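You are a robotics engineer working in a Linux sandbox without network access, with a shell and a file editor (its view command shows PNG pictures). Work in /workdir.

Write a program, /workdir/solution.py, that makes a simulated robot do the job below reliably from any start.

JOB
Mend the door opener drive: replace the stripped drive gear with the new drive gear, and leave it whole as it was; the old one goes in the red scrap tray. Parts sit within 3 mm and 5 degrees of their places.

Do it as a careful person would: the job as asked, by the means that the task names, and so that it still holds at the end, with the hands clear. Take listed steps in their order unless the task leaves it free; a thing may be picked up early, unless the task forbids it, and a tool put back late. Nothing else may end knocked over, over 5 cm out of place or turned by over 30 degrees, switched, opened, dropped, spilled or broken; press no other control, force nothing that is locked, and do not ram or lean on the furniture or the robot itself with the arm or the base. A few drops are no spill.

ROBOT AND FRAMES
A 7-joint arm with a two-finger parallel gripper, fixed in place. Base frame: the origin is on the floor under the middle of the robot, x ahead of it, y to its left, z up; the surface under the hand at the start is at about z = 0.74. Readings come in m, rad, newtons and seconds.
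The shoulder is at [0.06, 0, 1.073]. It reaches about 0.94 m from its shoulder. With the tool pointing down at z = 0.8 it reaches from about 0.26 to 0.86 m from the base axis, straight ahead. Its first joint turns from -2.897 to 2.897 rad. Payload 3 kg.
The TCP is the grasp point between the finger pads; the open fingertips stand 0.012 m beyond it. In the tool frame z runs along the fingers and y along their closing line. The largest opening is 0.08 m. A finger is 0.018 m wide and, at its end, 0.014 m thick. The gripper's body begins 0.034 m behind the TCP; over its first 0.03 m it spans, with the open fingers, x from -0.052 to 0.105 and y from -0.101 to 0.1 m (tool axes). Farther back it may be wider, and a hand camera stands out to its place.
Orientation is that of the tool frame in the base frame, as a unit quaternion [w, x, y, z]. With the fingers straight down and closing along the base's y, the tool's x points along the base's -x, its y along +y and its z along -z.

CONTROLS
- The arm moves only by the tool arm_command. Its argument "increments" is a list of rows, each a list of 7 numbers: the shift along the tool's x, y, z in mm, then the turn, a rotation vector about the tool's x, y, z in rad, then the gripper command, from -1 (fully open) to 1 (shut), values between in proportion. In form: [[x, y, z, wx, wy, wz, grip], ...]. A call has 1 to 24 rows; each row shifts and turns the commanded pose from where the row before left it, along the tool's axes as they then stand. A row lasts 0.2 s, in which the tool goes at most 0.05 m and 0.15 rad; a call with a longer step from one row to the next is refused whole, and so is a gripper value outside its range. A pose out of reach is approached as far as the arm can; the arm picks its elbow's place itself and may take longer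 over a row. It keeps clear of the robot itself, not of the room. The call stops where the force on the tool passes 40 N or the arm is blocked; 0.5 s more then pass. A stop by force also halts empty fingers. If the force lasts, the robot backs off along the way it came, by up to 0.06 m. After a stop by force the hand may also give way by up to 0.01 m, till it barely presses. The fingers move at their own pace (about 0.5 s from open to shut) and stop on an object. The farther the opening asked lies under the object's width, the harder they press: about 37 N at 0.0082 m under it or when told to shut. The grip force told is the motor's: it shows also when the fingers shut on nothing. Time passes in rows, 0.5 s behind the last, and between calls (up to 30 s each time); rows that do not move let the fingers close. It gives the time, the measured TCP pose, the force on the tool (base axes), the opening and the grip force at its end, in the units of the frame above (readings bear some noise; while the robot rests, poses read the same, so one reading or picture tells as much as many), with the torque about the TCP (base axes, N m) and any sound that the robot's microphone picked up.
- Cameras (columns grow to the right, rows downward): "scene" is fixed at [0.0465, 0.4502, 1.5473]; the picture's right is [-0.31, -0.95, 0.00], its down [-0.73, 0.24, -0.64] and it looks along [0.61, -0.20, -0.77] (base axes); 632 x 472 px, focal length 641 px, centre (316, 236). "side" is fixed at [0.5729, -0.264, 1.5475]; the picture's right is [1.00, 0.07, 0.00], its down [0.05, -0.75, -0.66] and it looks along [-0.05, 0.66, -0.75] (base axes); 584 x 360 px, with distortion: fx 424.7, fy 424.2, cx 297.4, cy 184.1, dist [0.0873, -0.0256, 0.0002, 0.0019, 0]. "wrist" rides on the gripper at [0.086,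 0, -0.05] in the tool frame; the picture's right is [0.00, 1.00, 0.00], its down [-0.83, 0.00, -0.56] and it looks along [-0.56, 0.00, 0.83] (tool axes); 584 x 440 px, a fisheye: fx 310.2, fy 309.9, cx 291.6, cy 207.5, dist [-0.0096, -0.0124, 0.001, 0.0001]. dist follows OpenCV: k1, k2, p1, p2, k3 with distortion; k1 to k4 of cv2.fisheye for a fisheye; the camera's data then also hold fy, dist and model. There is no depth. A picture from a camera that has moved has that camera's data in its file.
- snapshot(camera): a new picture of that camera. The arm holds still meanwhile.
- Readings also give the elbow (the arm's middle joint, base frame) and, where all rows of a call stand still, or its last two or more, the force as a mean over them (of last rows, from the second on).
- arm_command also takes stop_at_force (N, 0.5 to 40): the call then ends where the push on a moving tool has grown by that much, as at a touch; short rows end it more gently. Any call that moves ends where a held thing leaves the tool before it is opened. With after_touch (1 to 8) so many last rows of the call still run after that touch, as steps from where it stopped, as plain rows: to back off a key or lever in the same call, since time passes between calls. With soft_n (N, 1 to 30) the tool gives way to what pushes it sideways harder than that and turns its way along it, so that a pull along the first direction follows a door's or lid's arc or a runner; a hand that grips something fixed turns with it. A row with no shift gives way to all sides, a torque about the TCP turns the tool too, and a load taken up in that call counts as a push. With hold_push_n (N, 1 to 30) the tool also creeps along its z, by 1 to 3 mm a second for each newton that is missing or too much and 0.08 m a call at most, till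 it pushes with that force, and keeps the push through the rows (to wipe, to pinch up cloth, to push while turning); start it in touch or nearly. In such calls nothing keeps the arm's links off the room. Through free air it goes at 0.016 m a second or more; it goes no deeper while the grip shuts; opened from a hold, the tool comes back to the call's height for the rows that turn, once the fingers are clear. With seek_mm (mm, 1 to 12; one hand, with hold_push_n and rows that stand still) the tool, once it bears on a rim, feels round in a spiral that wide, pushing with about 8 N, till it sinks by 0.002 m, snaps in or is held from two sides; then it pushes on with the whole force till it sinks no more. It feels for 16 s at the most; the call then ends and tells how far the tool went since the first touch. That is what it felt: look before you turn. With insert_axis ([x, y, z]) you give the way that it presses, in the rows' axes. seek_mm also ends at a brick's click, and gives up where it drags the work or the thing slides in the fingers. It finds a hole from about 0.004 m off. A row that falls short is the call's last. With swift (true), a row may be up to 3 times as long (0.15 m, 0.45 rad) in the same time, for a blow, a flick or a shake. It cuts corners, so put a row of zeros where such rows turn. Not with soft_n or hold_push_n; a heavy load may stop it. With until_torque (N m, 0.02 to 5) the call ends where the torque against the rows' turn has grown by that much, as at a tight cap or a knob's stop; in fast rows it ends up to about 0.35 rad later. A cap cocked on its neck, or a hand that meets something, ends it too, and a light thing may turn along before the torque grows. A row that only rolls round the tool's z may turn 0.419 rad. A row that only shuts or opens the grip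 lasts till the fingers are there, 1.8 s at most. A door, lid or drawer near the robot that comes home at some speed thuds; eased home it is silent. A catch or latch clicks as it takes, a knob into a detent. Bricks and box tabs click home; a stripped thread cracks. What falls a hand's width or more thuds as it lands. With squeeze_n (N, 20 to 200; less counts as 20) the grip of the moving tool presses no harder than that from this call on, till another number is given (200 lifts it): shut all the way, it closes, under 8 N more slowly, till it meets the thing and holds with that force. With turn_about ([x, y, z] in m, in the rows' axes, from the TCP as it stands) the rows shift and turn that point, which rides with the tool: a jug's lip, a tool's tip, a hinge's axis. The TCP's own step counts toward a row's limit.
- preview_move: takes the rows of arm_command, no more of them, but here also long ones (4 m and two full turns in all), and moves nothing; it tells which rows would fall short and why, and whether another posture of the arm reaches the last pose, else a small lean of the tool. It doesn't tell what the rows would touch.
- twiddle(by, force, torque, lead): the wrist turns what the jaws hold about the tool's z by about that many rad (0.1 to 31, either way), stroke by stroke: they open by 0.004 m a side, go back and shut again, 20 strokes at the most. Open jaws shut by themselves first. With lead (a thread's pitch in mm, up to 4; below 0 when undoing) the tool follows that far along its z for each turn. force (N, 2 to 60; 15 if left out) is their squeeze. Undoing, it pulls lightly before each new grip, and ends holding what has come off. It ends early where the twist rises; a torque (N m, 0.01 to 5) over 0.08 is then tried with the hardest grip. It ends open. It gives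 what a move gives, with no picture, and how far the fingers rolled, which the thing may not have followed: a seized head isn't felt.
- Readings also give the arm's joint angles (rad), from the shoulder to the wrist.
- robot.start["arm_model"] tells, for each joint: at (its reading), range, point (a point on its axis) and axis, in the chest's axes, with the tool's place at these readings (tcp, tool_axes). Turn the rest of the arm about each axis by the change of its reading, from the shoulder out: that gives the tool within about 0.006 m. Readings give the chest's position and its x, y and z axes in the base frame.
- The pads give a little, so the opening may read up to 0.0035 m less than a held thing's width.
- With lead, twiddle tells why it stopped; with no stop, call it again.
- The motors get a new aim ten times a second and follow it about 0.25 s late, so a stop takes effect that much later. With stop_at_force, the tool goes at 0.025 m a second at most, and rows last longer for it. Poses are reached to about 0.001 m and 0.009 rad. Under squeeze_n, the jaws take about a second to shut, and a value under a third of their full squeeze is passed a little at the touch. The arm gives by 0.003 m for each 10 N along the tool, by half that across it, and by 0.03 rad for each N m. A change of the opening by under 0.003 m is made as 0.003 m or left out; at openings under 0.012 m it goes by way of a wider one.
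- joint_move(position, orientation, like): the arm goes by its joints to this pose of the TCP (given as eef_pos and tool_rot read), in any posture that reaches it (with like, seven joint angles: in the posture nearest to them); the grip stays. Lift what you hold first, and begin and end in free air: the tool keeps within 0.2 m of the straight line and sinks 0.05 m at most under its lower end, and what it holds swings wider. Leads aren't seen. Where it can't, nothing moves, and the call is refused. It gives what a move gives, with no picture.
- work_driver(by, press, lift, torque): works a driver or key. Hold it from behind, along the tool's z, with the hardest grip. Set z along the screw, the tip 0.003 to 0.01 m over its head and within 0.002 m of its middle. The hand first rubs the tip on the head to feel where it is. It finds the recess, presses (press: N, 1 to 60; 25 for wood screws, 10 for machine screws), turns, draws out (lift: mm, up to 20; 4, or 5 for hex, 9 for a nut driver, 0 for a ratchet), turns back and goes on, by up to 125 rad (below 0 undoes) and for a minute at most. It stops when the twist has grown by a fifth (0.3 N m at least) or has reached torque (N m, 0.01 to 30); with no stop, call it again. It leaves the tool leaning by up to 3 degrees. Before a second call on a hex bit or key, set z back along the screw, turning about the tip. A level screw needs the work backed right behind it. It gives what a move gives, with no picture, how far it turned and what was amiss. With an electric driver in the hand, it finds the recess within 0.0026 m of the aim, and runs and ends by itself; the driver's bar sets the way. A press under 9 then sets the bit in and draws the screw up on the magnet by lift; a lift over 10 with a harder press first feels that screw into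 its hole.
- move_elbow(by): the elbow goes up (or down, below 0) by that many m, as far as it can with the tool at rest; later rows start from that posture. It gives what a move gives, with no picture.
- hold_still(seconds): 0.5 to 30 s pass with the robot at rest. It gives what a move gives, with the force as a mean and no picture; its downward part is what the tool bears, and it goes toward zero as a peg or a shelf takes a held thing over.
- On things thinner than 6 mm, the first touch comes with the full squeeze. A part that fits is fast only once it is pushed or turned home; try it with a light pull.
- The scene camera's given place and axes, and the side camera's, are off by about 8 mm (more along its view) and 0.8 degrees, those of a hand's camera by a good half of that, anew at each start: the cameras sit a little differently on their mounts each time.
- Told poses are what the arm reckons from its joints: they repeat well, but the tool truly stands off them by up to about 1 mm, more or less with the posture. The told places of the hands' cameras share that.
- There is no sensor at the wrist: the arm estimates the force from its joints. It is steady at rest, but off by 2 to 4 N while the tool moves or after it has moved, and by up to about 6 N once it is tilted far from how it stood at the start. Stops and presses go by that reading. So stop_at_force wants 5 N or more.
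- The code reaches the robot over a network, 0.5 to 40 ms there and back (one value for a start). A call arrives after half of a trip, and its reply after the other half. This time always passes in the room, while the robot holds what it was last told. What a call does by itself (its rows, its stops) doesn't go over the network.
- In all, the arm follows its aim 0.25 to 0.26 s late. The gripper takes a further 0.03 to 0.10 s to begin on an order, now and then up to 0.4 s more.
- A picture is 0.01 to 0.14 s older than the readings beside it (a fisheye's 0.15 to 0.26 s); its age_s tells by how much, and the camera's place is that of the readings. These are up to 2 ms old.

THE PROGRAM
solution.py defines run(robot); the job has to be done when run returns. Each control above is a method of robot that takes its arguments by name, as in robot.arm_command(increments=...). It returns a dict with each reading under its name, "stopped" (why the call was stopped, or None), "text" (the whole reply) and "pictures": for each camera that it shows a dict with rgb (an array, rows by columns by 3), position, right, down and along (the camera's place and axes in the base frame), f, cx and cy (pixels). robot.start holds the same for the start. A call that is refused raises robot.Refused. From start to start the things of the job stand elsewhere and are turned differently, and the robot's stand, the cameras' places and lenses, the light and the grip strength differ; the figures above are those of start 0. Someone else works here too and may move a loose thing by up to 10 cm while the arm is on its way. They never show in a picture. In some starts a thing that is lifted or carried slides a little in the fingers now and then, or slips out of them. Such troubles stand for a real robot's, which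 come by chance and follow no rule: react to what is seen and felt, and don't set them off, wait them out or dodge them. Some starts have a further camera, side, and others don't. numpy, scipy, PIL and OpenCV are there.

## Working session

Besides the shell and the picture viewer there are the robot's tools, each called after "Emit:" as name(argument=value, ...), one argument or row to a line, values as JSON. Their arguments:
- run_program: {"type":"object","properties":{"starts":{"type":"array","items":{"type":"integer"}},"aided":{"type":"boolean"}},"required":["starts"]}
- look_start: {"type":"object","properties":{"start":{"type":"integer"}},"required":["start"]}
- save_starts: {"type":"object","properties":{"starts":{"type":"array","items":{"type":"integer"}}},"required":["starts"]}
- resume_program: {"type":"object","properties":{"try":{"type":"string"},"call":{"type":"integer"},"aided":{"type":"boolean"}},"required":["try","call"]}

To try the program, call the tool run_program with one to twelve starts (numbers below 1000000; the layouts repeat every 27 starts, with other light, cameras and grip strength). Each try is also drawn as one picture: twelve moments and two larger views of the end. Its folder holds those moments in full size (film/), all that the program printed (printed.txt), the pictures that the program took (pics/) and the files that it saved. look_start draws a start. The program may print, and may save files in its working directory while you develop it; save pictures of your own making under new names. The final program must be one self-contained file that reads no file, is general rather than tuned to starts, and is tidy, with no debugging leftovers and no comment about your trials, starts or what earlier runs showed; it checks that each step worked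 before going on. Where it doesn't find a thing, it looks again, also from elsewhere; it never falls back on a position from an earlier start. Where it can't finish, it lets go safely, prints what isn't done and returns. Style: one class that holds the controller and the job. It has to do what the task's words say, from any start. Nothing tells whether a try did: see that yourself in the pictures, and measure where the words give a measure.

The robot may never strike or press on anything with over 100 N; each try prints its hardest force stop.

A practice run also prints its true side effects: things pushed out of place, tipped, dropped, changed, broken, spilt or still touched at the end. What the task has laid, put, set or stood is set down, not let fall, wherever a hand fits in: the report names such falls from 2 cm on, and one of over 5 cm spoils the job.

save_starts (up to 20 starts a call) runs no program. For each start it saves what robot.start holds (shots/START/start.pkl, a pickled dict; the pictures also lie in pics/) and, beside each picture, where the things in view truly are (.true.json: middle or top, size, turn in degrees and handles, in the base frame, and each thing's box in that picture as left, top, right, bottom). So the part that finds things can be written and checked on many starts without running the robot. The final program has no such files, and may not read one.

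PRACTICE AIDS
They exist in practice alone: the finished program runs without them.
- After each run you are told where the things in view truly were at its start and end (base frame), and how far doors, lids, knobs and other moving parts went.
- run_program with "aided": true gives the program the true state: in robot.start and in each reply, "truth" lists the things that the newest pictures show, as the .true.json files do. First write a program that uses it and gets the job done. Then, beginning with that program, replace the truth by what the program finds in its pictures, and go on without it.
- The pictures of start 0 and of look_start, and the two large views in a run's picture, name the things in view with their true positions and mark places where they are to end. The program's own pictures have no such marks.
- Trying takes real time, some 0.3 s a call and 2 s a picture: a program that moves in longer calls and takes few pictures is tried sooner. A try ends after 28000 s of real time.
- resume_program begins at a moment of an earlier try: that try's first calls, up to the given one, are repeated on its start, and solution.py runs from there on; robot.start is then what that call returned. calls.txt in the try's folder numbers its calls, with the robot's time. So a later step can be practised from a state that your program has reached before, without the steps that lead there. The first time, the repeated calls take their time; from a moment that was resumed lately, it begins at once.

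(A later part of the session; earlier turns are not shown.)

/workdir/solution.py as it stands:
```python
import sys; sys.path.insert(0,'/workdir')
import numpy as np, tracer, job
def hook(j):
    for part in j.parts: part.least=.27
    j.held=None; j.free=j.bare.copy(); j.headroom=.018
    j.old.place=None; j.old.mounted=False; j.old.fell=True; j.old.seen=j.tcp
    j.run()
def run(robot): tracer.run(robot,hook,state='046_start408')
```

```bash
cd /workdir; python tr.py '047*' | cut -c1-700; grep -v "look_at\|snap\|> identify\|> loosen\|travel" runs/047_start408/trace.txt | cut -c1-190 | sed -n 1,110p | grep -v "remove\|take_stock"; sed -i 's/046_start408/046_start410/' solution.py
```

```text
047_start408 
  remove:retainer@ find insp+@8(0.794 0.227 L136 744 0.29) 
  scrap:stripped@8 make_room [17: old slipped] find insp+@24(0.602 0.422 L0 752 0.62) 
  mount:new@52 restage 
  mount:shaft@86 [88: collar is not where it was.] find insp+@95(0.542 0.357 L0 740 0.87) [107: collar slipped] find insp+@114(0.566 0.399 L90 740 0.69) stand_up make_room insp+@137(0.516 0.515 L90 740 0.69) [137: hand did not fit round the collar.] stand_up insp+@162(0.513 0.528 L0 740 0.94) 
  check_scrap:stripped@220 [224: DONE] cpu 58
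    > find(stripped drive gear)
      #1 t=186 arm 1r  -> [0.7637, 0.1988, 0.8362] F[-0.2, -0.3, -2.0] o0.0437  
          #2 t=192 arm 24r  -> [0.7148, 0.1852, 0.9078] F[-0.4, 0.3, 0.5] o0.0437  
          #3 t=193 arm 6r  -> [0.7081, 0.1827, 0.9983] F[-0.3, 1.0, -0.7] o0.0437  
      > sightings(view4, stripped drive gear)
        < identify = P([ 1.0413 -0.1565  0.7735] lean 136 brg -83 sup 0.740 sc 0.16)
        < identify = P([0.796  0.2257 0.7775] lean 136 brg 180 sup 0.744 sc 0.34)
        < identify = P([0.5339 0.4263 0.7715] lean 90 brg 103 sup 0.740 sc 0.32)
        < identify = P([0.5635 0.5502 0.74  ] lean 0 brg 0 sup 0.740 sc 0.20)
        < identify = P([0.7815 0.4974 0.7735] lean 136 brg -135 sup 0.740 sc 0.24)
      < sightings = (P([0.796  0.2257 0.7775] lean 136 brg 180 sup 0.744 sc 0.34), P([0.5339 0.4263 0.7715] lean 90 brg 103 sup 0.740 sc 0.32), P([0.5635 0.5502 0.74  ] lean 0 brg 0 sup 0.74
      > inspect(stripped drive gear, P([0.796  0.2257 0.7775] lean 136 brg 180 sup 0.744 sc 0.34))
            #5 t=198 arm 11r  -> [0.7793, 0.224, 0.8619] F[-0.8, 0.5, -0.4] o0.0437  
            #7 t=203 arm 21r  -> [0.7881, 0.2212, 0.863] F[-0.6, -0.8, 0.8] o0.0437  
        < identify = P([0.794  0.2265 0.7775] lean 136 brg 180 sup 0.744 sc 0.29) [1.0s]
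        < loosen = P([0.7938 0.2259 0.7793] lean 143 brg -178 sup 0.745 sc 0.34) [1.3s]
        < loosen = P([0.7674 0.2218 0.7578] lean 43 brg 24 sup 0.740 sc 0.11) [1.3s]
      < inspect = True [4.5s]
    < find = True [6.5s]
> persist(scrap, stripped drive gear)
  > scrap(stripped drive gear)
    > find_tray()
          #9 t=212 arm 22r  -> [0.7387, 0.1746, 0.9979] F[0.7, -0.7, -1.1] o0.0437  
      > tray_in(view10, arr)
      < tray_in = tray([0.7963 0.1835 0.768 ] 140 0.68)
    > pick_up(stripped drive gear, <lambda>)
      > choose_grip(stripped drive gear, ((0, 180, 0), (1, 180, 20), (1, 180, -20), (2, 180, 40), (1.5, 180, -30), (2.5, 180, 50)))
      > make_room(stripped drive gear)
        > choose_grip(stripped drive gear, ((0, 180, 0), (0.5, 180, 20), (0.5, 180, -20), (1, 180, 40), (0.75, 180, -30), (1.25, 180, 50)), 0)
        < choose_grip = (315, 0, 0.07846)
        > approach(stripped drive gear, 315, 0, 0.07846)
            #11 t=216 arm 14r  -> [0.7886, 0.2268, 0.8245] F[-1.9, 0.5, 0.5] o0.0787  
          > still_there(stripped drive gear, view12)
            fit P([0.7948 0.2253 0.7775] lean 136 brg 180 sup 0.744 sc 0.48)
          < still_there = True
        > grasp(stripped drive gear, 315, 0, 0)
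          #13 t=218 arm 4r {'stop_at_force': 10} -> [0.7892, 0.2253, 0.7996] F[0.1, 0.4, 0.2] o0.0787  
          #14 t=220 arm 6r {'stop_at_force': 8} -> [0.7892, 0.2254, 0.7745] F[1.3, -0.8, 0.2] o0.0787  
          #15 t=221 arm 1r  -> [0.7894, 0.2256, 0.7753] F[-0.8, -1.0, 2.2] o0.036  
          #16 t=223 arm 5r  -> [0.7886, 0.2259, 0.7866] F[-1.0, -0.1, 0.2] o0.036  
        > park()
          > put_down(<lambda>)
              #17 t=227 arm 24r  -> [0.6512, 0.3782, 0.8907] F[0.8, 1.6, -0.9] o0.0 stopped in row 18: the held thing left the tool; the commanded pose is now the measured one 
          ! put_down: RuntimeError('the stripped drive gear slipped out of the fingers')
        ! park: RuntimeError('the stripped drive gear slipped out of the fingers')
      ! make_room: RuntimeError('the stripped drive gear slipped out of the fingers')
    ! pick_up: RuntimeError('the stripped drive gear slipped out of the fingers')
  ! scrap: RuntimeError('the stripped drive gear slipped out of the fingers')
  PRINT Trying again: the stripped drive gear slipped out of the fingers.
    > find(stripped drive gear)
      #18 t=229 arm 1r  -> [0.6509, 0.3782, 0.8907] F[0.4, 1.1, 0.0] o0.0442  
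          #19 t=231 arm 9r  -> [0.6554, 0.3805, 0.9987] F[1.0, -0.5, -0.5] o0.0442  
      > sightings(view20, stripped drive gear)
        < identify = P([0.6036 0.4259 0.74  ] lean 0 brg 0 sup 0.740 sc 0.56)
        < identify = P([0.7335 0.2374 0.7735] lean 136 brg 128 sup 0.740 sc 0.14)
        < identify = P([0.5648 0.5603 0.773 ] lean 180 brg 0 sup 0.740 sc 0.28)
      < sightings = (P([0.6036 0.4259 0.74  ] lean 0 brg 0 sup 0.740 sc 0.56), P([0.5648 0.5603 0.773 ] lean 180 brg 0 sup 0.740 sc 0.28))
      > inspect(stripped drive gear, P([0.6036 0.4259 0.74  ] lean 0 brg 0 sup 0.740 sc 0.56))
            #21 t=235 arm 11r  -> [0.599, 0.4225, 0.8531] F[0.9, -0.2, -0.5] o0.0442  
            #23 t=240 arm 21r  -> [0.6082, 0.4232, 0.8538] F[0.9, -0.5, 0.4] o0.0442  
        < identify = P([0.6019 0.4222 0.752 ] lean 0 brg 0 sup 0.752 sc 0.62) [1.6s]
        < loosen = P([0.6019 0.4222 0.7523] lean 0 brg 0 sup 0.752 sc 0.62) [1.5s]
        < loosen = P([0.6019 0.4222 0.7523] lean 0 brg 0 sup 0.752 sc 0.61) [1.5s]
      < inspect = True [5.5s]
    < find = True [6.7s]
        #25 t=250 arm 22r  -> [0.6135, 0.3871, 0.863] F[0.1, 1.5, -0.2] o0.0442  
    > still_there(retainer cap, view26)
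      fit P([0.584  0.3661 0.74  ] lean 0 brg -0 sup 0.740 sc 0.90)
    < still_there = True
        #27 t=254 arm 12r  -> [0.5726, 0.5845, 0.8452] F[0.6, 0.1, 0.0] o0.0442  
    > still_there(limit gear, view28)
      fit P([0.5613 0.5702 0.74  ] lean 0 brg -0 sup 0.740 sc 0.57)
    < still_there = True
        #29 t=256 arm 9r  -> [0.553, 0.4694, 0.8394] F[-0.6, 0.9, 0.2] o0.0442  
    > still_there(shaft collar, view30)
      fit P([0.5265 0.4455 0.74  ] lean 0 brg -0 sup 0.740 sc 0.89)
    < still_there = True
        #31 t=259 arm 9r  -> [0.5152, 0.5537, 0.8378] F[0.0, 1.2, 0.5] o0.0442  
    > still_there(new drive gear, view32)
      fit P([0.4936 0.5264 0.74  ] lean 0 brg 0 sup 0.740 sc 0.89)
    < still_there = True
  > scrap(stripped drive gear)
    > find_tray()
          #33 t=264 arm 21r  -> [0.741, 0.1705, 0.9972] F[0.3, -0.7, -0.1] o0.0442  
      > tray_in(view34, arr)
      < tray_in = tray([0.7713 0.1808 0.768 ] 132 0.90)
    > pick_up(stripped drive gear, <lambda>)
      > choose_grip(stripped drive gear, ((0, 314.8, 0), (1, 314.8, 20), (1, 314.8, -20), (2, 314.8, 40), (1.5, 314.8, -30), (2.5, 314.8, 50)))
      < choose_grip = (509.8, 0, 0.044)
      > approach(stripped drive gear, 509.8, 0, 0.044)
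          #35 t=271 arm 24r  -> [0.6021, 0.4218, 0.8322] F[-1.5, 0.7, 1.1] o0.0442  
          #36 t=272 arm 1r  -> [0.6021, 0.4219, 0.8322] F[-1.4, 0.6, 1.1] o0.0442  
        > still_there(stripped drive gear, view37)
          fit P([0.6022 0.4217 0.752 ] lean 0 brg 0 sup 0.752 sc 0.61)
        < still_there = True
      > grasp(stripped drive gear, 509.8, 0)
```

Emit:
resume_program(
  try="046_start410",
  call=112,
  aided=true,
)

```text
start 410: the program ran to its end; ended at 471 s after 114 calls; force stops 1, the hardest at 50 N; side effects: none; picture: runs/048_start410/film.png
truly, at the start (base frame, m): new drive gear middle [0.304, 0.499, 0.756], turned -146.0 degrees; shaft collar middle [0.46, 0.361, 0.831], turned -45.0 degrees; limit gear middle [0.46, 0.361, 0.849], turned -45.0 degrees; retainer cap middle [0.46, 0.361, 0.869], turned -45.0 degrees; stripped drive gear middle [0.46, 0.361, 0.806], turned -135.0 degrees; red scrap tray top [0.617, 0.104, 0.744], turned -73.0 degrees
truly, at the end (base frame, m): new drive gear middle [0.46, 0.36, 0.806], turned -135.0 degrees; shaft collar middle [0.46, 0.361, 0.831], turned -46.0 degrees; limit gear middle [0.46, 0.361, 0.849], turned -45.0 degrees; retainer cap middle [0.46, 0.361, 0.869], turned -45.0 degrees; stripped drive gear middle [0.616, 0.103, 0.765], turned -77.0 degrees; red scrap tray top [0.617, 0.104, 0.744], turned -73.0 degrees; scrap tray middle [0.617, 0.104, 0.754], turned -73.0 degrees
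The drive is mended and the stripped gear is in the scrap tr
```

```bash
cd /workdir; cp job.py solution.py; cp job.py job_049.py; awk 'length>120' solution.py; python -c "import solution; print('ok')"; sed -n '/def inspect/,/return True/p' solution.py; grep -n "open(\|truth\|tracer\|sys\b" solution.py
```

```text
ok
    def inspect(self, part, guess):
        """Looks at a place from two sides; True if the part rests there, and then its place is known.
        On the bare table and off the other parts nothing can be mistaken for it, so a weaker match is enough."""
        spot, relief, distance = middle_of(part, guess), self.relief(part), 0.11 + 2 * part.radius
        swings = sorted((0, 110, 55, -55, 165), key=lambda swing: self.hidden(
            relief, part, spot, spot + turned(self.azimuth(spot) + swing, -32)[:, 2] * distance))
        slants = (0, 32), (45, -25), (0, 45), (-15, 52)
        views = [self.look_at(spot, distance, swing, slants) for swing in sorted(swings[:2])]
        place = identify(views, part, spot, self.supports(relief, spot) or [TABLE], 20)
        upright = resting(part, LEVEL, middle_of(part, place), TABLE + part.radius / 4)
        propped = best_of(loosen(views, part, each) for each in (place, upright))
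        if propped.score > place.score + 0.1:
            flat = lean_of(place.axes.T @ propped.axes) < 7 and abs(propped.support - place.support) < 0.003
            place = Record(**{**vars(place), 'score': propped.score}) if flat else propped
        spot = middle_of(part, place)
        crowded = any(other.place and apart(other.place.foot, spot) < part.radius for other in self.parts)
        plain = place.tint > 0.4 and self.at(self.bare, spot) and not crowded and place is not propped
        if place.score < (0.27 if plain else 0.36) or place.tint < 0.25:
            return False
        part.least = min(0.27, 0.7 * place.score)
        part.place, part.mounted = bore_first(views, part, place) if part is self.cap else place, False
        return True
```

Emit:
run_program(
  starts=[2000,2001,2002,2003,2004,2005,2006,2007,2008,2009,2010,2011],
)

```text
start 2000: the program ran to its end; ended at 417 s after 201 calls; force stops 0; side effects: none; picture: runs/049_start2000/film.png
truly, at the start (base frame, m): new drive gear middle [0.393, 0.642, 0.756], turned 93.0 degrees; shaft collar middle [0.495, 0.396, 0.831], turned -45.0 degrees; limit gear middle [0.495, 0.396, 0.849], turned -45.0 degrees; retainer cap middle [0.495, 0.396, 0.869], turned -45.0 degrees; stripped drive gear middle [0.495, 0.396, 0.806], turned -135.0 degrees; red scrap tray top [0.684, 0.145, 0.744], turned -51.0 degrees
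truly, at the end (base frame, m): new drive gear middle [0.495, 0.396, 0.806], turned -135.0 degrees; shaft collar middle [0.495, 0.396, 0.831], turned -45.0 degrees; limit gear middle [0.495, 0.396, 0.849], turned -45.0 degrees; retainer cap middle [0.495, 0.396, 0.869], turned -45.0 degrees; stripped drive gear middle [0.685, 0.146, 0.76], turned -137.0 degrees; red scrap tray top [0.684, 0.145, 0.744], turned -51.0 degrees; scrap tray middle [0.684, 0.145, 0.754], turned -51.0 degrees; leaflet middle [0.742, 0.524, 0.873], turned -27.0 degrees
Trying again: the new drive gear is not where it was.
The drive is mended and the stripped gear is in the scrap tray.

start 2001: the program ran to its end; ended at 370 s after 181 calls; force stops 0; side effects: none; picture: runs/049_start2001/film.png
truly, at the start (base frame, m): new drive gear middle [0.493, 0.526, 0.756], turned 101.0 degrees; shaft collar middle [0.672, 0.431, 0.831], turned -45.0 degrees; limit gear middle [0.672, 0.431, 0.849], turned -45.0 degrees; retainer cap middle [0.672, 0.431, 0.869], turned -45.0 degrees; stripped drive gear middle [0.672, 0.431, 0.806], turned -135.0 degrees; red scrap tray top [0.798, 0.185, 0.744], turned -42.0 degrees
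truly, at the end (base frame, m): new drive gear middle [0.672, 0.431, 0.806], turned -135.0 degrees; shaft collar middle [0.672, 0.431, 0.831], turned -45.0 degrees; limit gear middle [0.672, 0.431, 0.849], turned -45.0 degrees; retainer cap middle [0.672, 0.431, 0.869], turned -44.0 degrees; stripped drive gear middle [0.797, 0.183, 0.76], turned -76.0 degrees; red scrap tray top [0.798, 0.185, 0.744], turned -42.0 degrees; scrap tray middle [0.798, 0.185, 0.754], turned -42.0 degrees
The drive is mended and the stripped gear is in the scrap tray.

start 2002: the program ran to its end; ended at 404 s after 204 calls; force stops 0; side effects: none; picture: runs/049_start2002/film.png
truly, at the start (base frame, m): new drive gear middle [0.388, 0.424, 0.756], turned -67.0 degrees; shaft collar middle [0.495, 0.467, 0.831], turned -45.0 degrees; limit gear middle [0.495, 0.467, 0.849], turned -45.0 degrees; retainer cap middle [0.495, 0.467, 0.869], turned -45.0 degrees; stripped drive gear middle [0.495, 0.467, 0.806], turned -135.0 degrees; red scrap tray top [0.635, 0.2, 0.744], turned -35.0 degrees; scrap tray middle [0.635, 0.2, 0.754], turned -35.0 degrees
truly, at the end (base frame, m): new drive gear middle [0.495, 0.467, 0.806], turned -134.0 degrees; shaft collar middle [0.495, 0.467, 0.831], turned -44.0 degrees; limit gear middle [0.495, 0.467, 0.849], turned -45.0 degrees; retainer cap middle [0.495, 0.467, 0.869], turned -43.0 degrees; stripped drive gear middle [0.634, 0.198, 0.76], turned -132.0 degrees; red scrap tray top [0.635, 0.2, 0.744], turned -35.0 degrees; scrap tray middle [0.635, 0.2, 0.754], turned -35.0 degrees; leaflet middle [0.753, 0.565, 0.873], turned -38.0 degrees
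Trying again: something is in the way of the new drive gear.
The drive is mended and the stripped gear is in the scrap tray.

start 2003: the program ran to its end; ended at 352 s after 179 calls; force stops 0; side effects: none; picture: runs/049_start2003/film.png
truly, at the start (base frame, m): new drive gear middle [0.304, 0.499, 0.756], turned -146.0 degrees; shaft collar middle [0.46, 0.361, 0.831], turned -45.0 degrees; limit gear middle [0.46, 0.361, 0.849], turned -45.0 degrees; retainer cap middle [0.46, 0.361, 0.869], turned -45.0 degrees; stripped drive gear middle [0.46, 0.361, 0.806], turned -135.0 degrees; red scrap tray top [0.617, 0.104, 0.744], turned -73.0 degrees
truly, at the end (base frame, m): new drive gear middle [0.459, 0.361, 0.806], turned -136.0 degrees; shaft collar middle [0.46, 0.361, 0.831], turned -45.0 degrees; limit gear middle [0.46, 0.361, 0.849], turned -45.0 degrees; retainer cap middle [0.46, 0.361, 0.869], turned -45.0 degrees; stripped drive gear middle [0.616, 0.105, 0.76], turned -130.0 degrees; red scrap tray top [0.617, 0.104, 0.744], turned -73.0 degrees; scrap tray middle [0.617, 0.104, 0.754], turned -73.0 degrees
The drive is mended and the stripped gear is in the scrap tray.

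start 2004: the program ran to its end; ended at 377 s after 188 calls; force stops 0; side effects: none; picture: runs/049_start2004/film.png
truly, at the start (base frame, m): new drive gear middle [0.467, 0.543, 0.756], turned 115.0 degrees; shaft collar middle [0.601, 0.431, 0.831], turned -45.0 degrees; limit gear middle [0.601, 0.431, 0.849], turned -45.0 degrees; retainer cap middle [0.601, 0.431, 0.869], turned -45.0 degrees; stripped drive gear middle [0.601, 0.431, 0.806], turned -135.0 degrees; red scrap tray top [0.802, 0.212, 0.744], turned -40.0 degrees
truly, at the end (base frame, m): new drive gear middle [0.601, 0.431, 0.806], turned -136.0 degrees; shaft collar middle [0.601, 0.431, 0.831], turned -45.0 degrees; limit gear middle [0.601, 0.432, 0.849], turned -45.0 degrees; retainer cap middle [0.601, 0.431, 0.869], turned -45.0 degrees; stripped drive gear middle [0.8, 0.212, 0.76], turned 16.0 degrees; red scrap tray top [0.802, 0.212, 0.744], turned -40.0 degrees; scrap tray middle [0.802, 0.212, 0.754], turned -40.0 degrees
Trying again: the new drive gear is not where it was.
The drive is mended and the stripped gear is in the scrap tray.

start 2005: the program ran to its end; ended at 334 s after 165 calls; force stops 0; side effects: none; picture: runs/049_start2005/film.png
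truly, at the start (base frame, m): new drive gear middle [0.421, 0.633, 0.756], turned -67.0 degrees; shaft collar middle [0.495, 0.467, 0.831], turned -45.0 degrees; limit gear middle [0.495, 0.467, 0.849], turned -45.0 degrees; retainer cap middle [0.495, 0.467, 0.869], turned -45.0 degrees; stripped drive gear middle [0.495, 0.467, 0.806], turned -135.0 degrees; red scrap tray top [0.659, 0.213, 0.744], turned -38.0 degrees
truly, at the end (base frame, m): new drive gear middle [0.495, 0.467, 0.806], turned -134.0 degrees; shaft collar middle [0.496, 0.467, 0.831], turned -45.0 degrees; limit gear middle [0.495, 0.467, 0.849], turned -46.0 degrees; retainer cap middle [0.495, 0.467, 0.869], turned -45.0 degrees; stripped drive gear middle [0.657, 0.217, 0.76], turned -130.0 degrees; red scrap tray top [0.659, 0.213, 0.744], turned -38.0 degrees; scrap tray middle [0.659, 0.213, 0.754], turned -38.0 degrees; leaflet middle [0.767, 0.564, 0.873], turned -52.0 degrees
The drive is mended and the stripped gear is in the scrap tray.

start 2006: the program ran to its end; ended at 372 s after 183 calls; force stops 0; side effects: none; picture: runs/049_start2006/film.png
truly, at the start (base frame, m): new drive gear middle [0.441, 0.443, 0.756], turned 107.0 degrees; shaft collar middle [0.566, 0.396, 0.831], turned -45.0 degrees; limit gear middle [0.566, 0.396, 0.849], turned -45.0 degrees; retainer cap middle [0.566, 0.396, 0.869], turned -45.0 degrees; stripped drive gear middle [0.566, 0.396, 0.806], turned -135.0 degrees; red scrap tray top [0.778, 0.142, 0.744], turned -38.0 degrees
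truly, at the end (base frame, m): new drive gear middle [0.566, 0.396, 0.806], turned -135.0 degrees; shaft collar middle [0.566, 0.397, 0.831], turned -45.0 degrees; limit gear middle [0.566, 0.396, 0.849], turned -45.0 degrees; retainer cap middle [0.566, 0.396, 0.869], turned -45.0 degrees; stripped drive gear middle [0.776, 0.141, 0.76], turned -139.0 degrees; red scrap tray top [0.778, 0.142, 0.744], turned -38.0 degrees; scrap tray middle [0.778, 0.142, 0.754], turned -38.0 degrees
The drive is mended and the stripped gear is in the scrap tray.

start 2007: the program ran to its end; ended at 372 s after 187 calls; force stops 0; side effects: none; picture: runs/049_start2007/film.png
truly, at the start (base frame, m): new drive gear middle [0.398, 0.523, 0.756], turned 147.0 degrees; shaft collar middle [0.495, 0.325, 0.831], turned -45.0 degrees; limit gear middle [0.495, 0.325, 0.849], turned -45.0 degrees; retainer cap middle [0.495, 0.325, 0.869], turned -45.0 degrees; stripped drive gear middle [0.495, 0.325, 0.806], turned -135.0 degrees; red scrap tray top [0.675, 0.051, 0.744], turned -15.0 degrees
truly, at the end (base frame, m): new drive gear middle [0.495, 0.326, 0.806], turned -134.0 degrees; shaft collar middle [0.495, 0.325, 0.831], turned -45.0 degrees; limit gear middle [0.495, 0.326, 0.849], turned -45.0 degrees; retainer cap middle [0.495, 0.325, 0.869], turned -45.0 degrees; stripped drive gear middle [0.676, 0.048, 0.76], turned -135.0 degrees; red scrap tray top [0.675, 0.051, 0.744], turned -15.0 degrees; scrap tray middle [0.675, 0.051, 0.754], turned -15.0 degrees
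The drive is mended and the stripped gear is in the scrap tray.

start 2008: the program ran to its end; ended at 419 s after 208 calls; force stops 0; side effects: none; picture: runs/049_start2008/film.png
truly, at the start (base frame, m): new drive gear middle [0.405, 0.398, 0.756], turned 41.0 degrees; shaft collar middle [0.53, 0.431, 0.831], turned -45.0 degrees; limit gear middle [0.53, 0.431, 0.849], turned -45.0 degrees; retainer cap middle [0.53, 0.431, 0.869], turned -45.0 degrees; stripped drive gear middle [0.53, 0.431, 0.806], turned -135.0 degrees; red scrap tray top [0.677, 0.2, 0.744], turned -32.0 degrees; scrap tray middle [0.677, 0.2, 0.754], turned -32.0 degrees
truly, at the end (base frame, m): new drive gear middle [0.531, 0.431, 0.806], turned -136.0 degrees; shaft collar middle [0.53, 0.431, 0.831], turned -45.0 degrees; limit gear middle [0.531, 0.431, 0.849], turned -45.0 degrees; retainer cap middle [0.53, 0.431, 0.869], turned -27.0 degrees; stripped drive gear middle [0.676, 0.201, 0.76], turned 88.0 degrees; red scrap tray top [0.677, 0.2, 0.744], turned -32.0 degrees; scrap tray middle [0.677, 0.2, 0.754], turned -32.0 degrees; leaflet middle [0.825, 0.58, 0.873], turned -33.0 degrees
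Trying again: the retainer cap slipped out of the fingers.
Trying again: the new drive gear slipped out of the fingers.
The drive is mended and the stripped gear is in the scrap tray.

start 2009: the program ran to its end; ended at 458 s after 228 calls; force stops 0; side effects: none; picture: runs/049_start2009/film.png
truly, at the start (base frame, m): new drive gear middle [0.483, 0.327, 0.756], turned -19.0 degrees; shaft collar middle [0.566, 0.396, 0.831], turned -45.0 degrees; limit gear middle [0.566, 0.396, 0.849], turned -45.0 degrees; retainer cap middle [0.566, 0.396, 0.869], turned -45.0 degrees; stripped drive gear middle [0.566, 0.396, 0.806], turned -135.0 degrees; red scrap tray top [0.674, 0.144, 0.744], turned -46.0 degrees
truly, at the end (base frame, m): new drive gear middle [0.566, 0.396, 0.806], turned -135.0 degrees; shaft collar middle [0.566, 0.396, 0.831], turned -45.0 degrees; limit gear middle [0.566, 0.396, 0.849], turned 166.0 degrees; retainer cap middle [0.566, 0.396, 0.869], turned -45.0 degrees; stripped drive gear middle [0.676, 0.142, 0.76], turned 93.0 degrees; red scrap tray top [0.674, 0.144, 0.744], turned -46.0 degrees; scrap tray middle [0.674, 0.144, 0.754], turned -46.0 degrees
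Trying again: the limit gear slipped out of the fingers.
The drive is mended and the stripped gear is in the scrap tray.

start 2010: the program ran to its end; ended at 371 s after 185 calls; force stops 0; side effects: none; picture: runs/049_start2010/film.png
truly, at the start (base frame, m): new drive gear middle [0.465, 0.692, 0.756], turned -105.0 degrees; shaft collar middle [0.495, 0.467, 0.831], turned -45.0 degrees; limit gear middle [0.495, 0.467, 0.849], turned -45.0 degrees; retainer cap middle [0.495, 0.467, 0.869], turned -45.0 degrees; stripped drive gear middle [0.495, 0.467, 0.806], turned -135.0 degrees; red scrap tray top [0.645, 0.222, 0.744], turned -47.0 degrees
truly, at the end (base frame, m): new drive gear middle [0.495, 0.466, 0.806], turned -134.0 degrees; shaft collar middle [0.495, 0.467, 0.831], turned -45.0 degrees; limit gear middle [0.495, 0.467, 0.849], turned -45.0 degrees; retainer cap middle [0.495, 0.467, 0.869], turned -88.0 degrees; stripped drive gear middle [0.645, 0.221, 0.76], turned 121.0 degrees; red scrap tray top [0.645, 0.222, 0.744], turned -47.0 degrees; scrap tray middle [0.645, 0.222, 0.754], turned -47.0 degrees; leaflet middle [0.77, 0.593, 0.873], turned -38.0 degrees
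Trying again: the retainer cap slipped out of the fingers.
The drive is mended and the stripped gear is in the scrap tray.

start 2011: the program ran to its end; ended at 384 s after 191 calls; force stops 0; side effects: none; picture: runs/049_start2011/film.png
truly, at the start (base frame, m): new drive gear middle [0.504, 0.584, 0.756], turned 2.0 degrees; shaft collar middle [0.601, 0.431, 0.831], turned -45.0 degrees; limit gear middle [0.601, 0.431, 0.849], turned -45.0 degrees; retainer cap middle [0.601, 0.431, 0.869], turned -45.0 degrees; stripped drive gear middle [0.601, 0.431, 0.806], turned -135.0 degrees; red scrap tray top [0.793, 0.147, 0.744], turned -72.0 degrees
truly, at the end (base frame, m): new drive gear middle [0.602, 0.431, 0.806], turned -135.0 degrees; shaft collar middle [0.601, 0.432, 0.831], turned -45.0 degrees; limit gear middle [0.601, 0.432, 0.849], turned -45.0 degrees; retainer cap middle [0.601, 0.431, 0.869], turned -45.0 degrees; stripped drive gear middle [0.79, 0.147, 0.76], turned -129.0 degrees; red scrap tray top [0.793, 0.147, 0.744], turned -72.0 degrees; scrap tray middle [0.793, 0.147, 0.754], turned -72.0 degrees
The drive is mended and the stripped gear is in the scrap tray.
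```

```bash
cd /workdir && cmp solution.py job_049.py && echo same && wc -l solution.py && ls runs | tail -14 && cat runs/049_start2002/printed.txt
```

```text
same
1313 solution.py
047_start408
048_start410
049_start2000
049_start2001
049_start2002
049_start2003
049_start2004
049_start2005
049_start2006
049_start2007
049_start2008
049_start2009
049_start2010
049_start2011
Trying again: something is in the way of the new drive gear.
The drive is mended and the stripped gear is in the scrap tray.
```

View /workdir/runs/049_start2002/film.png

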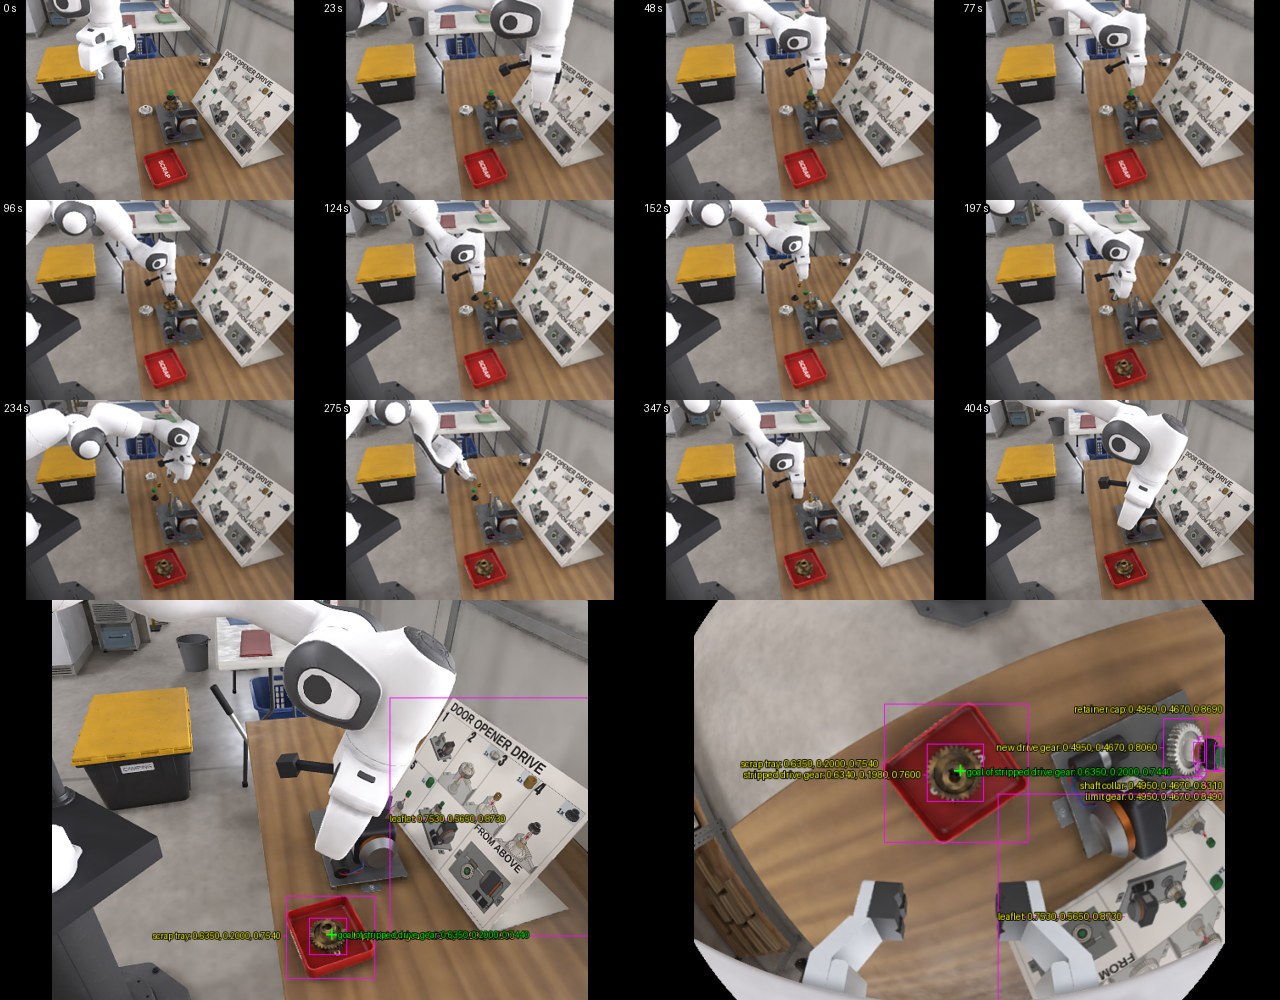

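```bash
cd /workdir && ls runs/049_start2002 && ls && for s in 2000 2001 2002 2003 2004 2005 2006 2007 2008 2009 2010 2011; do echo "== $s"; cat runs/049_start$s/printed.txt; echo; done; grep -n -i "stop" runs/049_start2002/calls.txt | cut -c1-220 | head -40
```

```text
calls.txt
film
film.png
pics
printed.txt
solution.py
__pycache__
aided.py
c0.npy
c1.py
c2.py
c3.py
c4.py
c5.py
cam.py
conf.pkl
dev.py
drops.py
dv.py
e.py
e1.py
e2.py
ed.py
edge.py
fix.pkl
hooks.py
insp_stats.pkl
insp_stats.py
insp_stats2.pkl
insp_stats2.py
job.py
job_015.py
job_018.py
job_024.py
job_027.py
job_028.py
job_034.py
job_039.py
job_049.py
kin.py
layouts.pkl
lib.py
m046.png
m1005.png
m1016.png
montage.py
o1.py
o10.py
o11.py
o12.py
o13.py
o14.py
o15.py
o16.py
o17.py
o18.py
o19.py
o2.py
o20.py
o21.py
o22.py
o23.py
o24.py
o25.py
o26.py
o27.py
o28.py
o29.py
o3.py
o30.py
o31.py
o32.py
o33.py
o34.py
o35.py
o36.py
o37.py
o38.py
o39.py
o4.py
o40.py
o41.py
o42.py
o43.py
o44.py
o45.py
o5.py
o6.py
o7.py
o8.py
o9.py
pics
runs
s046.py
s1016.py
s1016b.py
s1016c.py
s1016d.py
sh.sh
shots
show1.py
solution.py
st1.py
start0
sunk.py
t1.py
t2.py
t3.py
t4.py
tr.py
tracer.py
v
v1016.py
vis.py
== 2000
Trying again: the new drive gear is not where it was.
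The drive is mended and the stripped gear is in the scrap tray.

== 2001
The drive is mended and the stripped gear is in the scrap tray.

== 2002
Trying again: something is in the way of the new drive gear.
The drive is mended and the stripped gear is in the scrap tray.

== 2003
The drive is mended and the stripped gear is in the scrap tray.

== 2004
Trying again: the new drive gear is not where it was.
The drive is mended and the stripped gear is in the scrap tray.

== 2005
The drive is mended and the stripped gear is in the scrap tray.

== 2006
The drive is mended and the stripped gear is in the scrap tray.

== 2007
The drive is mended and the stripped gear is in the scrap tray.

== 2008
Trying again: the retainer cap slipped out of the fingers.
Trying again: the new drive gear slipped out of the fingers.
The drive is mended and the stripped gear is in the scrap tray.

== 2009
Trying again: the limit gear slipped out of the fingers.
The drive is mended and the stripped gear is in the scrap tray.

== 2010
Trying again: the retainer cap slipped out of the fingers.
The drive is mended and the stripped gear is in the scrap tray.

== 2011
The drive is mended and the stripped gear is in the scrap tray.
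```

```bash
cd /workdir && sed -n 1,140p solution.py; grep -n "in the way" solution.py
```

```text
"""Replaces the stripped drive gear of a door opener drive.

The cap, the limit gear and the collar come off the shaft and are stood on the table. The stripped gear goes
into the scrap tray, the new gear goes onto the shaft's key, and the other parts go back in their order.

Lengths are in metres and angles in degrees. A tool pose is (point, yaw, tilt): the hand camera is on the side
opposite to yaw, and tilt leans the wrist towards yaw. A part's place is its foot (the middle of its lower face)
and its axes. The drive's frame has its origin under the shaft, x towards the motor and y towards the worm.
"""
from types import SimpleNamespace as Record

import cv2
import numpy as np
from scipy.ndimage import maximum_filter1d
from scipy.optimize import least_squares
from scipy.spatial.transform import Rotation

EAST, NORTH, UP = LEVEL = np.eye(3)
FLAT = EAST + NORTH

TABLE, TRAY_FLOOR, PLATE, TRAY_RIM, SHAFT_TOP, ABOVE_ALL = 0.74, 0.744, 0.752, 0.768, 0.8705, 1.02
TRAY_HALF = np.array([0.065, 0.06])
PLATE_SPANS = (-0.075, 0.175), (-0.06, 0.1)
DRIVE_BLOCKS = (  # x span, y span, top: tabs, plate, capacitor, pedestal, key, bracket, worm, axle, motor, shaft
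    ((-0.092, 0.192), (-0.004, 0.036), 0.746), (*PLATE_SPANS, PLATE), ((0.083, 0.18), (-0.05, 0.0), 0.79),
    ((-0.013, 0.013), (-0.009, 0.009), 0.792), ((-0.009, 0.009), (-0.013, 0.013), 0.815),
    ((-0.057, -0.051), (0.027, 0.055), 0.812), ((-0.025, 0.025), (0.029, 0.053), 0.811),
    ((-0.055, 0.07), (0.035, 0.045), 0.804), ((0.068, 0.165), (-0.005, 0.088), 0.848),
    ((-0.006, 0.006), (-0.006, 0.006), SHAFT_TOP))
LEAFLET_WIDTH, LEAFLET_DEPTH, LEAFLET_SLOPE, CAN_TOP = 0.42, 0.193, 1.77, 0.802
MAP_SPANS, CELL = ((-0.8, 0.8), (-0.35, 0.6)), 0.002
LOOKOUTS = (0.03, -0.02), (0.32, -0.02), (-0.28, -0.04), (-0.26, 0.2), (0.34, 0.2), (-0.55, 0.05), (0.58, 0.05)

CAMERA = np.array([0.086, 0, -0.05])
HAND_BLOCKS = (  # x, y and z spans in the tool's frame: palm, body, connector, camera, wrist
    ((-0.022, 0.022, 0.01), (-0.102, 0.102, 0.01), (-0.06, -0.034, 0.03)),
    ((-0.033, 0.033, 0.01), (-0.102, 0.102, 0.01), (-0.125, -0.07, 0.02)),
    ((-0.053, -0.03, 0.01), (-0.03, 0.03, 0.01), (-0.1, -0.046, 0.015)),
    ((0.07, 0.104, 0.01), (-0.018, 0.018, 0.01), (-0.075, -0.052, 0.012)),
    ((0.068, 0.078, 0.01), (-0.018, 0.018, 0.01), (-0.036, -0.036, 0.01)),
    ((-0.055, 0.055, 0.02), (-0.055, 0.055, 0.02), (-0.22, -0.13, 0.03)),
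    ((-0.08, 0.08, 0.04), (-0.08, 0.08, 0.04), (-0.36, -0.26, 0.05)))
TILTS = 0, 20, -20, 40, -30, 50
GEAR_TILT, GEAR_YAW = 40, 180  # the lean at which the palm clears the shaft while a drive gear is on its seat
KEY_YAW = -90
HOVER, REACH = 0.05, 0.88
THINNEST = 0.014  # every part is thicker than this, the bare shaft is thinner
ATTEMPTS = 25


def make_part(name, colour, seat, grip, leans, rings, circles):
    """A turned part: rings (inner and outer radius, bottom, top) and sharp circles (radius, height) in mm."""
    rings, circles = np.array(rings) / 1000, np.array(circles) / 1000
    return Record(name=name, colour=colour, seat=seat, grip=grip, leans=leans, rings=rings, circles=circles,
                  hub=rings[0, 1], radius=rings[:, 1].max(), height=rings[:, 3].max(), place=None, seen=None,
                  mounted=True, fell=False, least=0.27)


def make_parts():
    """The parts of the job. The stripped gear is coloured like the table, so its underside's only edge weighs more."""
    gear = 0.79, 0.0297, (90, 136, 180), [(6.3, 14, 0, 33), (14, 24, 0, 10), (24, 31.5, 0, 16)]
    upper, lower = [(6.4, 33), (14, 32.8), (24, 16.2), (14, 10.2)], [(6.4, 0)]
    return (
        make_part('retainer cap', 'green', 0.861, 0.014, (90, 180), [(6.3, 11.5, 0, 15.7), (0, 10.3, 10, 17)],
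                  [(10.1, 17), (11.5, 15.7), (11.5, 0.3), (6.3, 0)]),
        make_part('limit gear', 'black', 0.839, 0.0215, (90, 118, 180), [(6.5, 10, 0, 20), (10, 16.5, 0, 8)],
                  [(6.8, 20), (10, 20), (10, 8), (6.8, 0)]),
        make_part('shaft collar', 'yellow', 0.823, 0.017, (90,), [(6.5, 10.5, 0, 16)],
                  [(6.7, 16), (10.5, 15.9), (6.7, 0), (10.5, 0.1)]),
        make_part('stripped drive gear', 'brown', *gear, upper + 3 * lower),
        make_part('new drive gear', 'white', *gear, upper + lower))


# ---------------------------------------------------------------------------------------------------- geometry

def heading(yaw):
    return np.stack([np.cos(np.radians(yaw)), np.sin(np.radians(yaw)), 0 * np.asarray(yaw)], -1)


def bearing(vector):
    return np.degrees(np.arctan2(vector[1], vector[0]))


def wrap(angle, low=-180):
    return (angle - low) % 360 + low


def unit(vectors):
    return vectors / (np.linalg.norm(vectors, axis=-1, keepdims=True) + 1e-12)


def apart(one, other):
    return np.linalg.norm((one - other)[..., :2], axis=-1)


def turned(yaw, lean=0):
    return Rotation.from_euler('ZY', [yaw, lean], degrees=True).as_matrix()


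def attitude(yaw, tilt):
    return turned(yaw, tilt) * [-1, 1, -1]


def lean_of(axes):
    return np.degrees(np.arccos(np.clip(axes[2, 2], -1, 1)))


def mesh(*spans):
    """An array of points that fill a box; a span is (low, high, spacing)."""
    lines = [np.linspace(low, high, int(np.ceil((high - low) / step - 1e-6)) + 1) for low, high, step in spans]
    return np.stack(np.meshgrid(*lines, indexing='ij'), -1)


def lattice(*spans):
    return mesh(*spans).reshape(-1, len(spans))


def ramp(values, low, high):
    return np.clip((values - low) / (high - low), 0, 1)


def disc(radius):
    return cv2.getStructuringElement(cv2.MORPH_ELLIPSE, (2 * round(radius) + 1,) * 2)


def depth_in(chart):
    """How far each cell of a chart lies inside its true cells."""
    return cv2.distanceTransform(chart.astype(np.uint8), cv2.DIST_L2, 5) * CELL


def rim_points(part):
    """Points round the outer corners of a part, in its own frame."""
    ring = heading(np.arange(0, 360, 15))
    return np.vstack([ring * outer + UP * z for _, outer, *ends in part.rings for z in ends])


def corners_of(part, place):
    return place.foot + rim_points(part) @ place.axes.T


920:        """Takes a loose part across its axis, in the way for which a cost of yaw and tilt is least."""
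1059:            raise RuntimeError(f'something is in the way of the {part.name}')
1198:        """Takes a standing part onto the shaft, or first to where the hand can take it in the way that this needs."""
```

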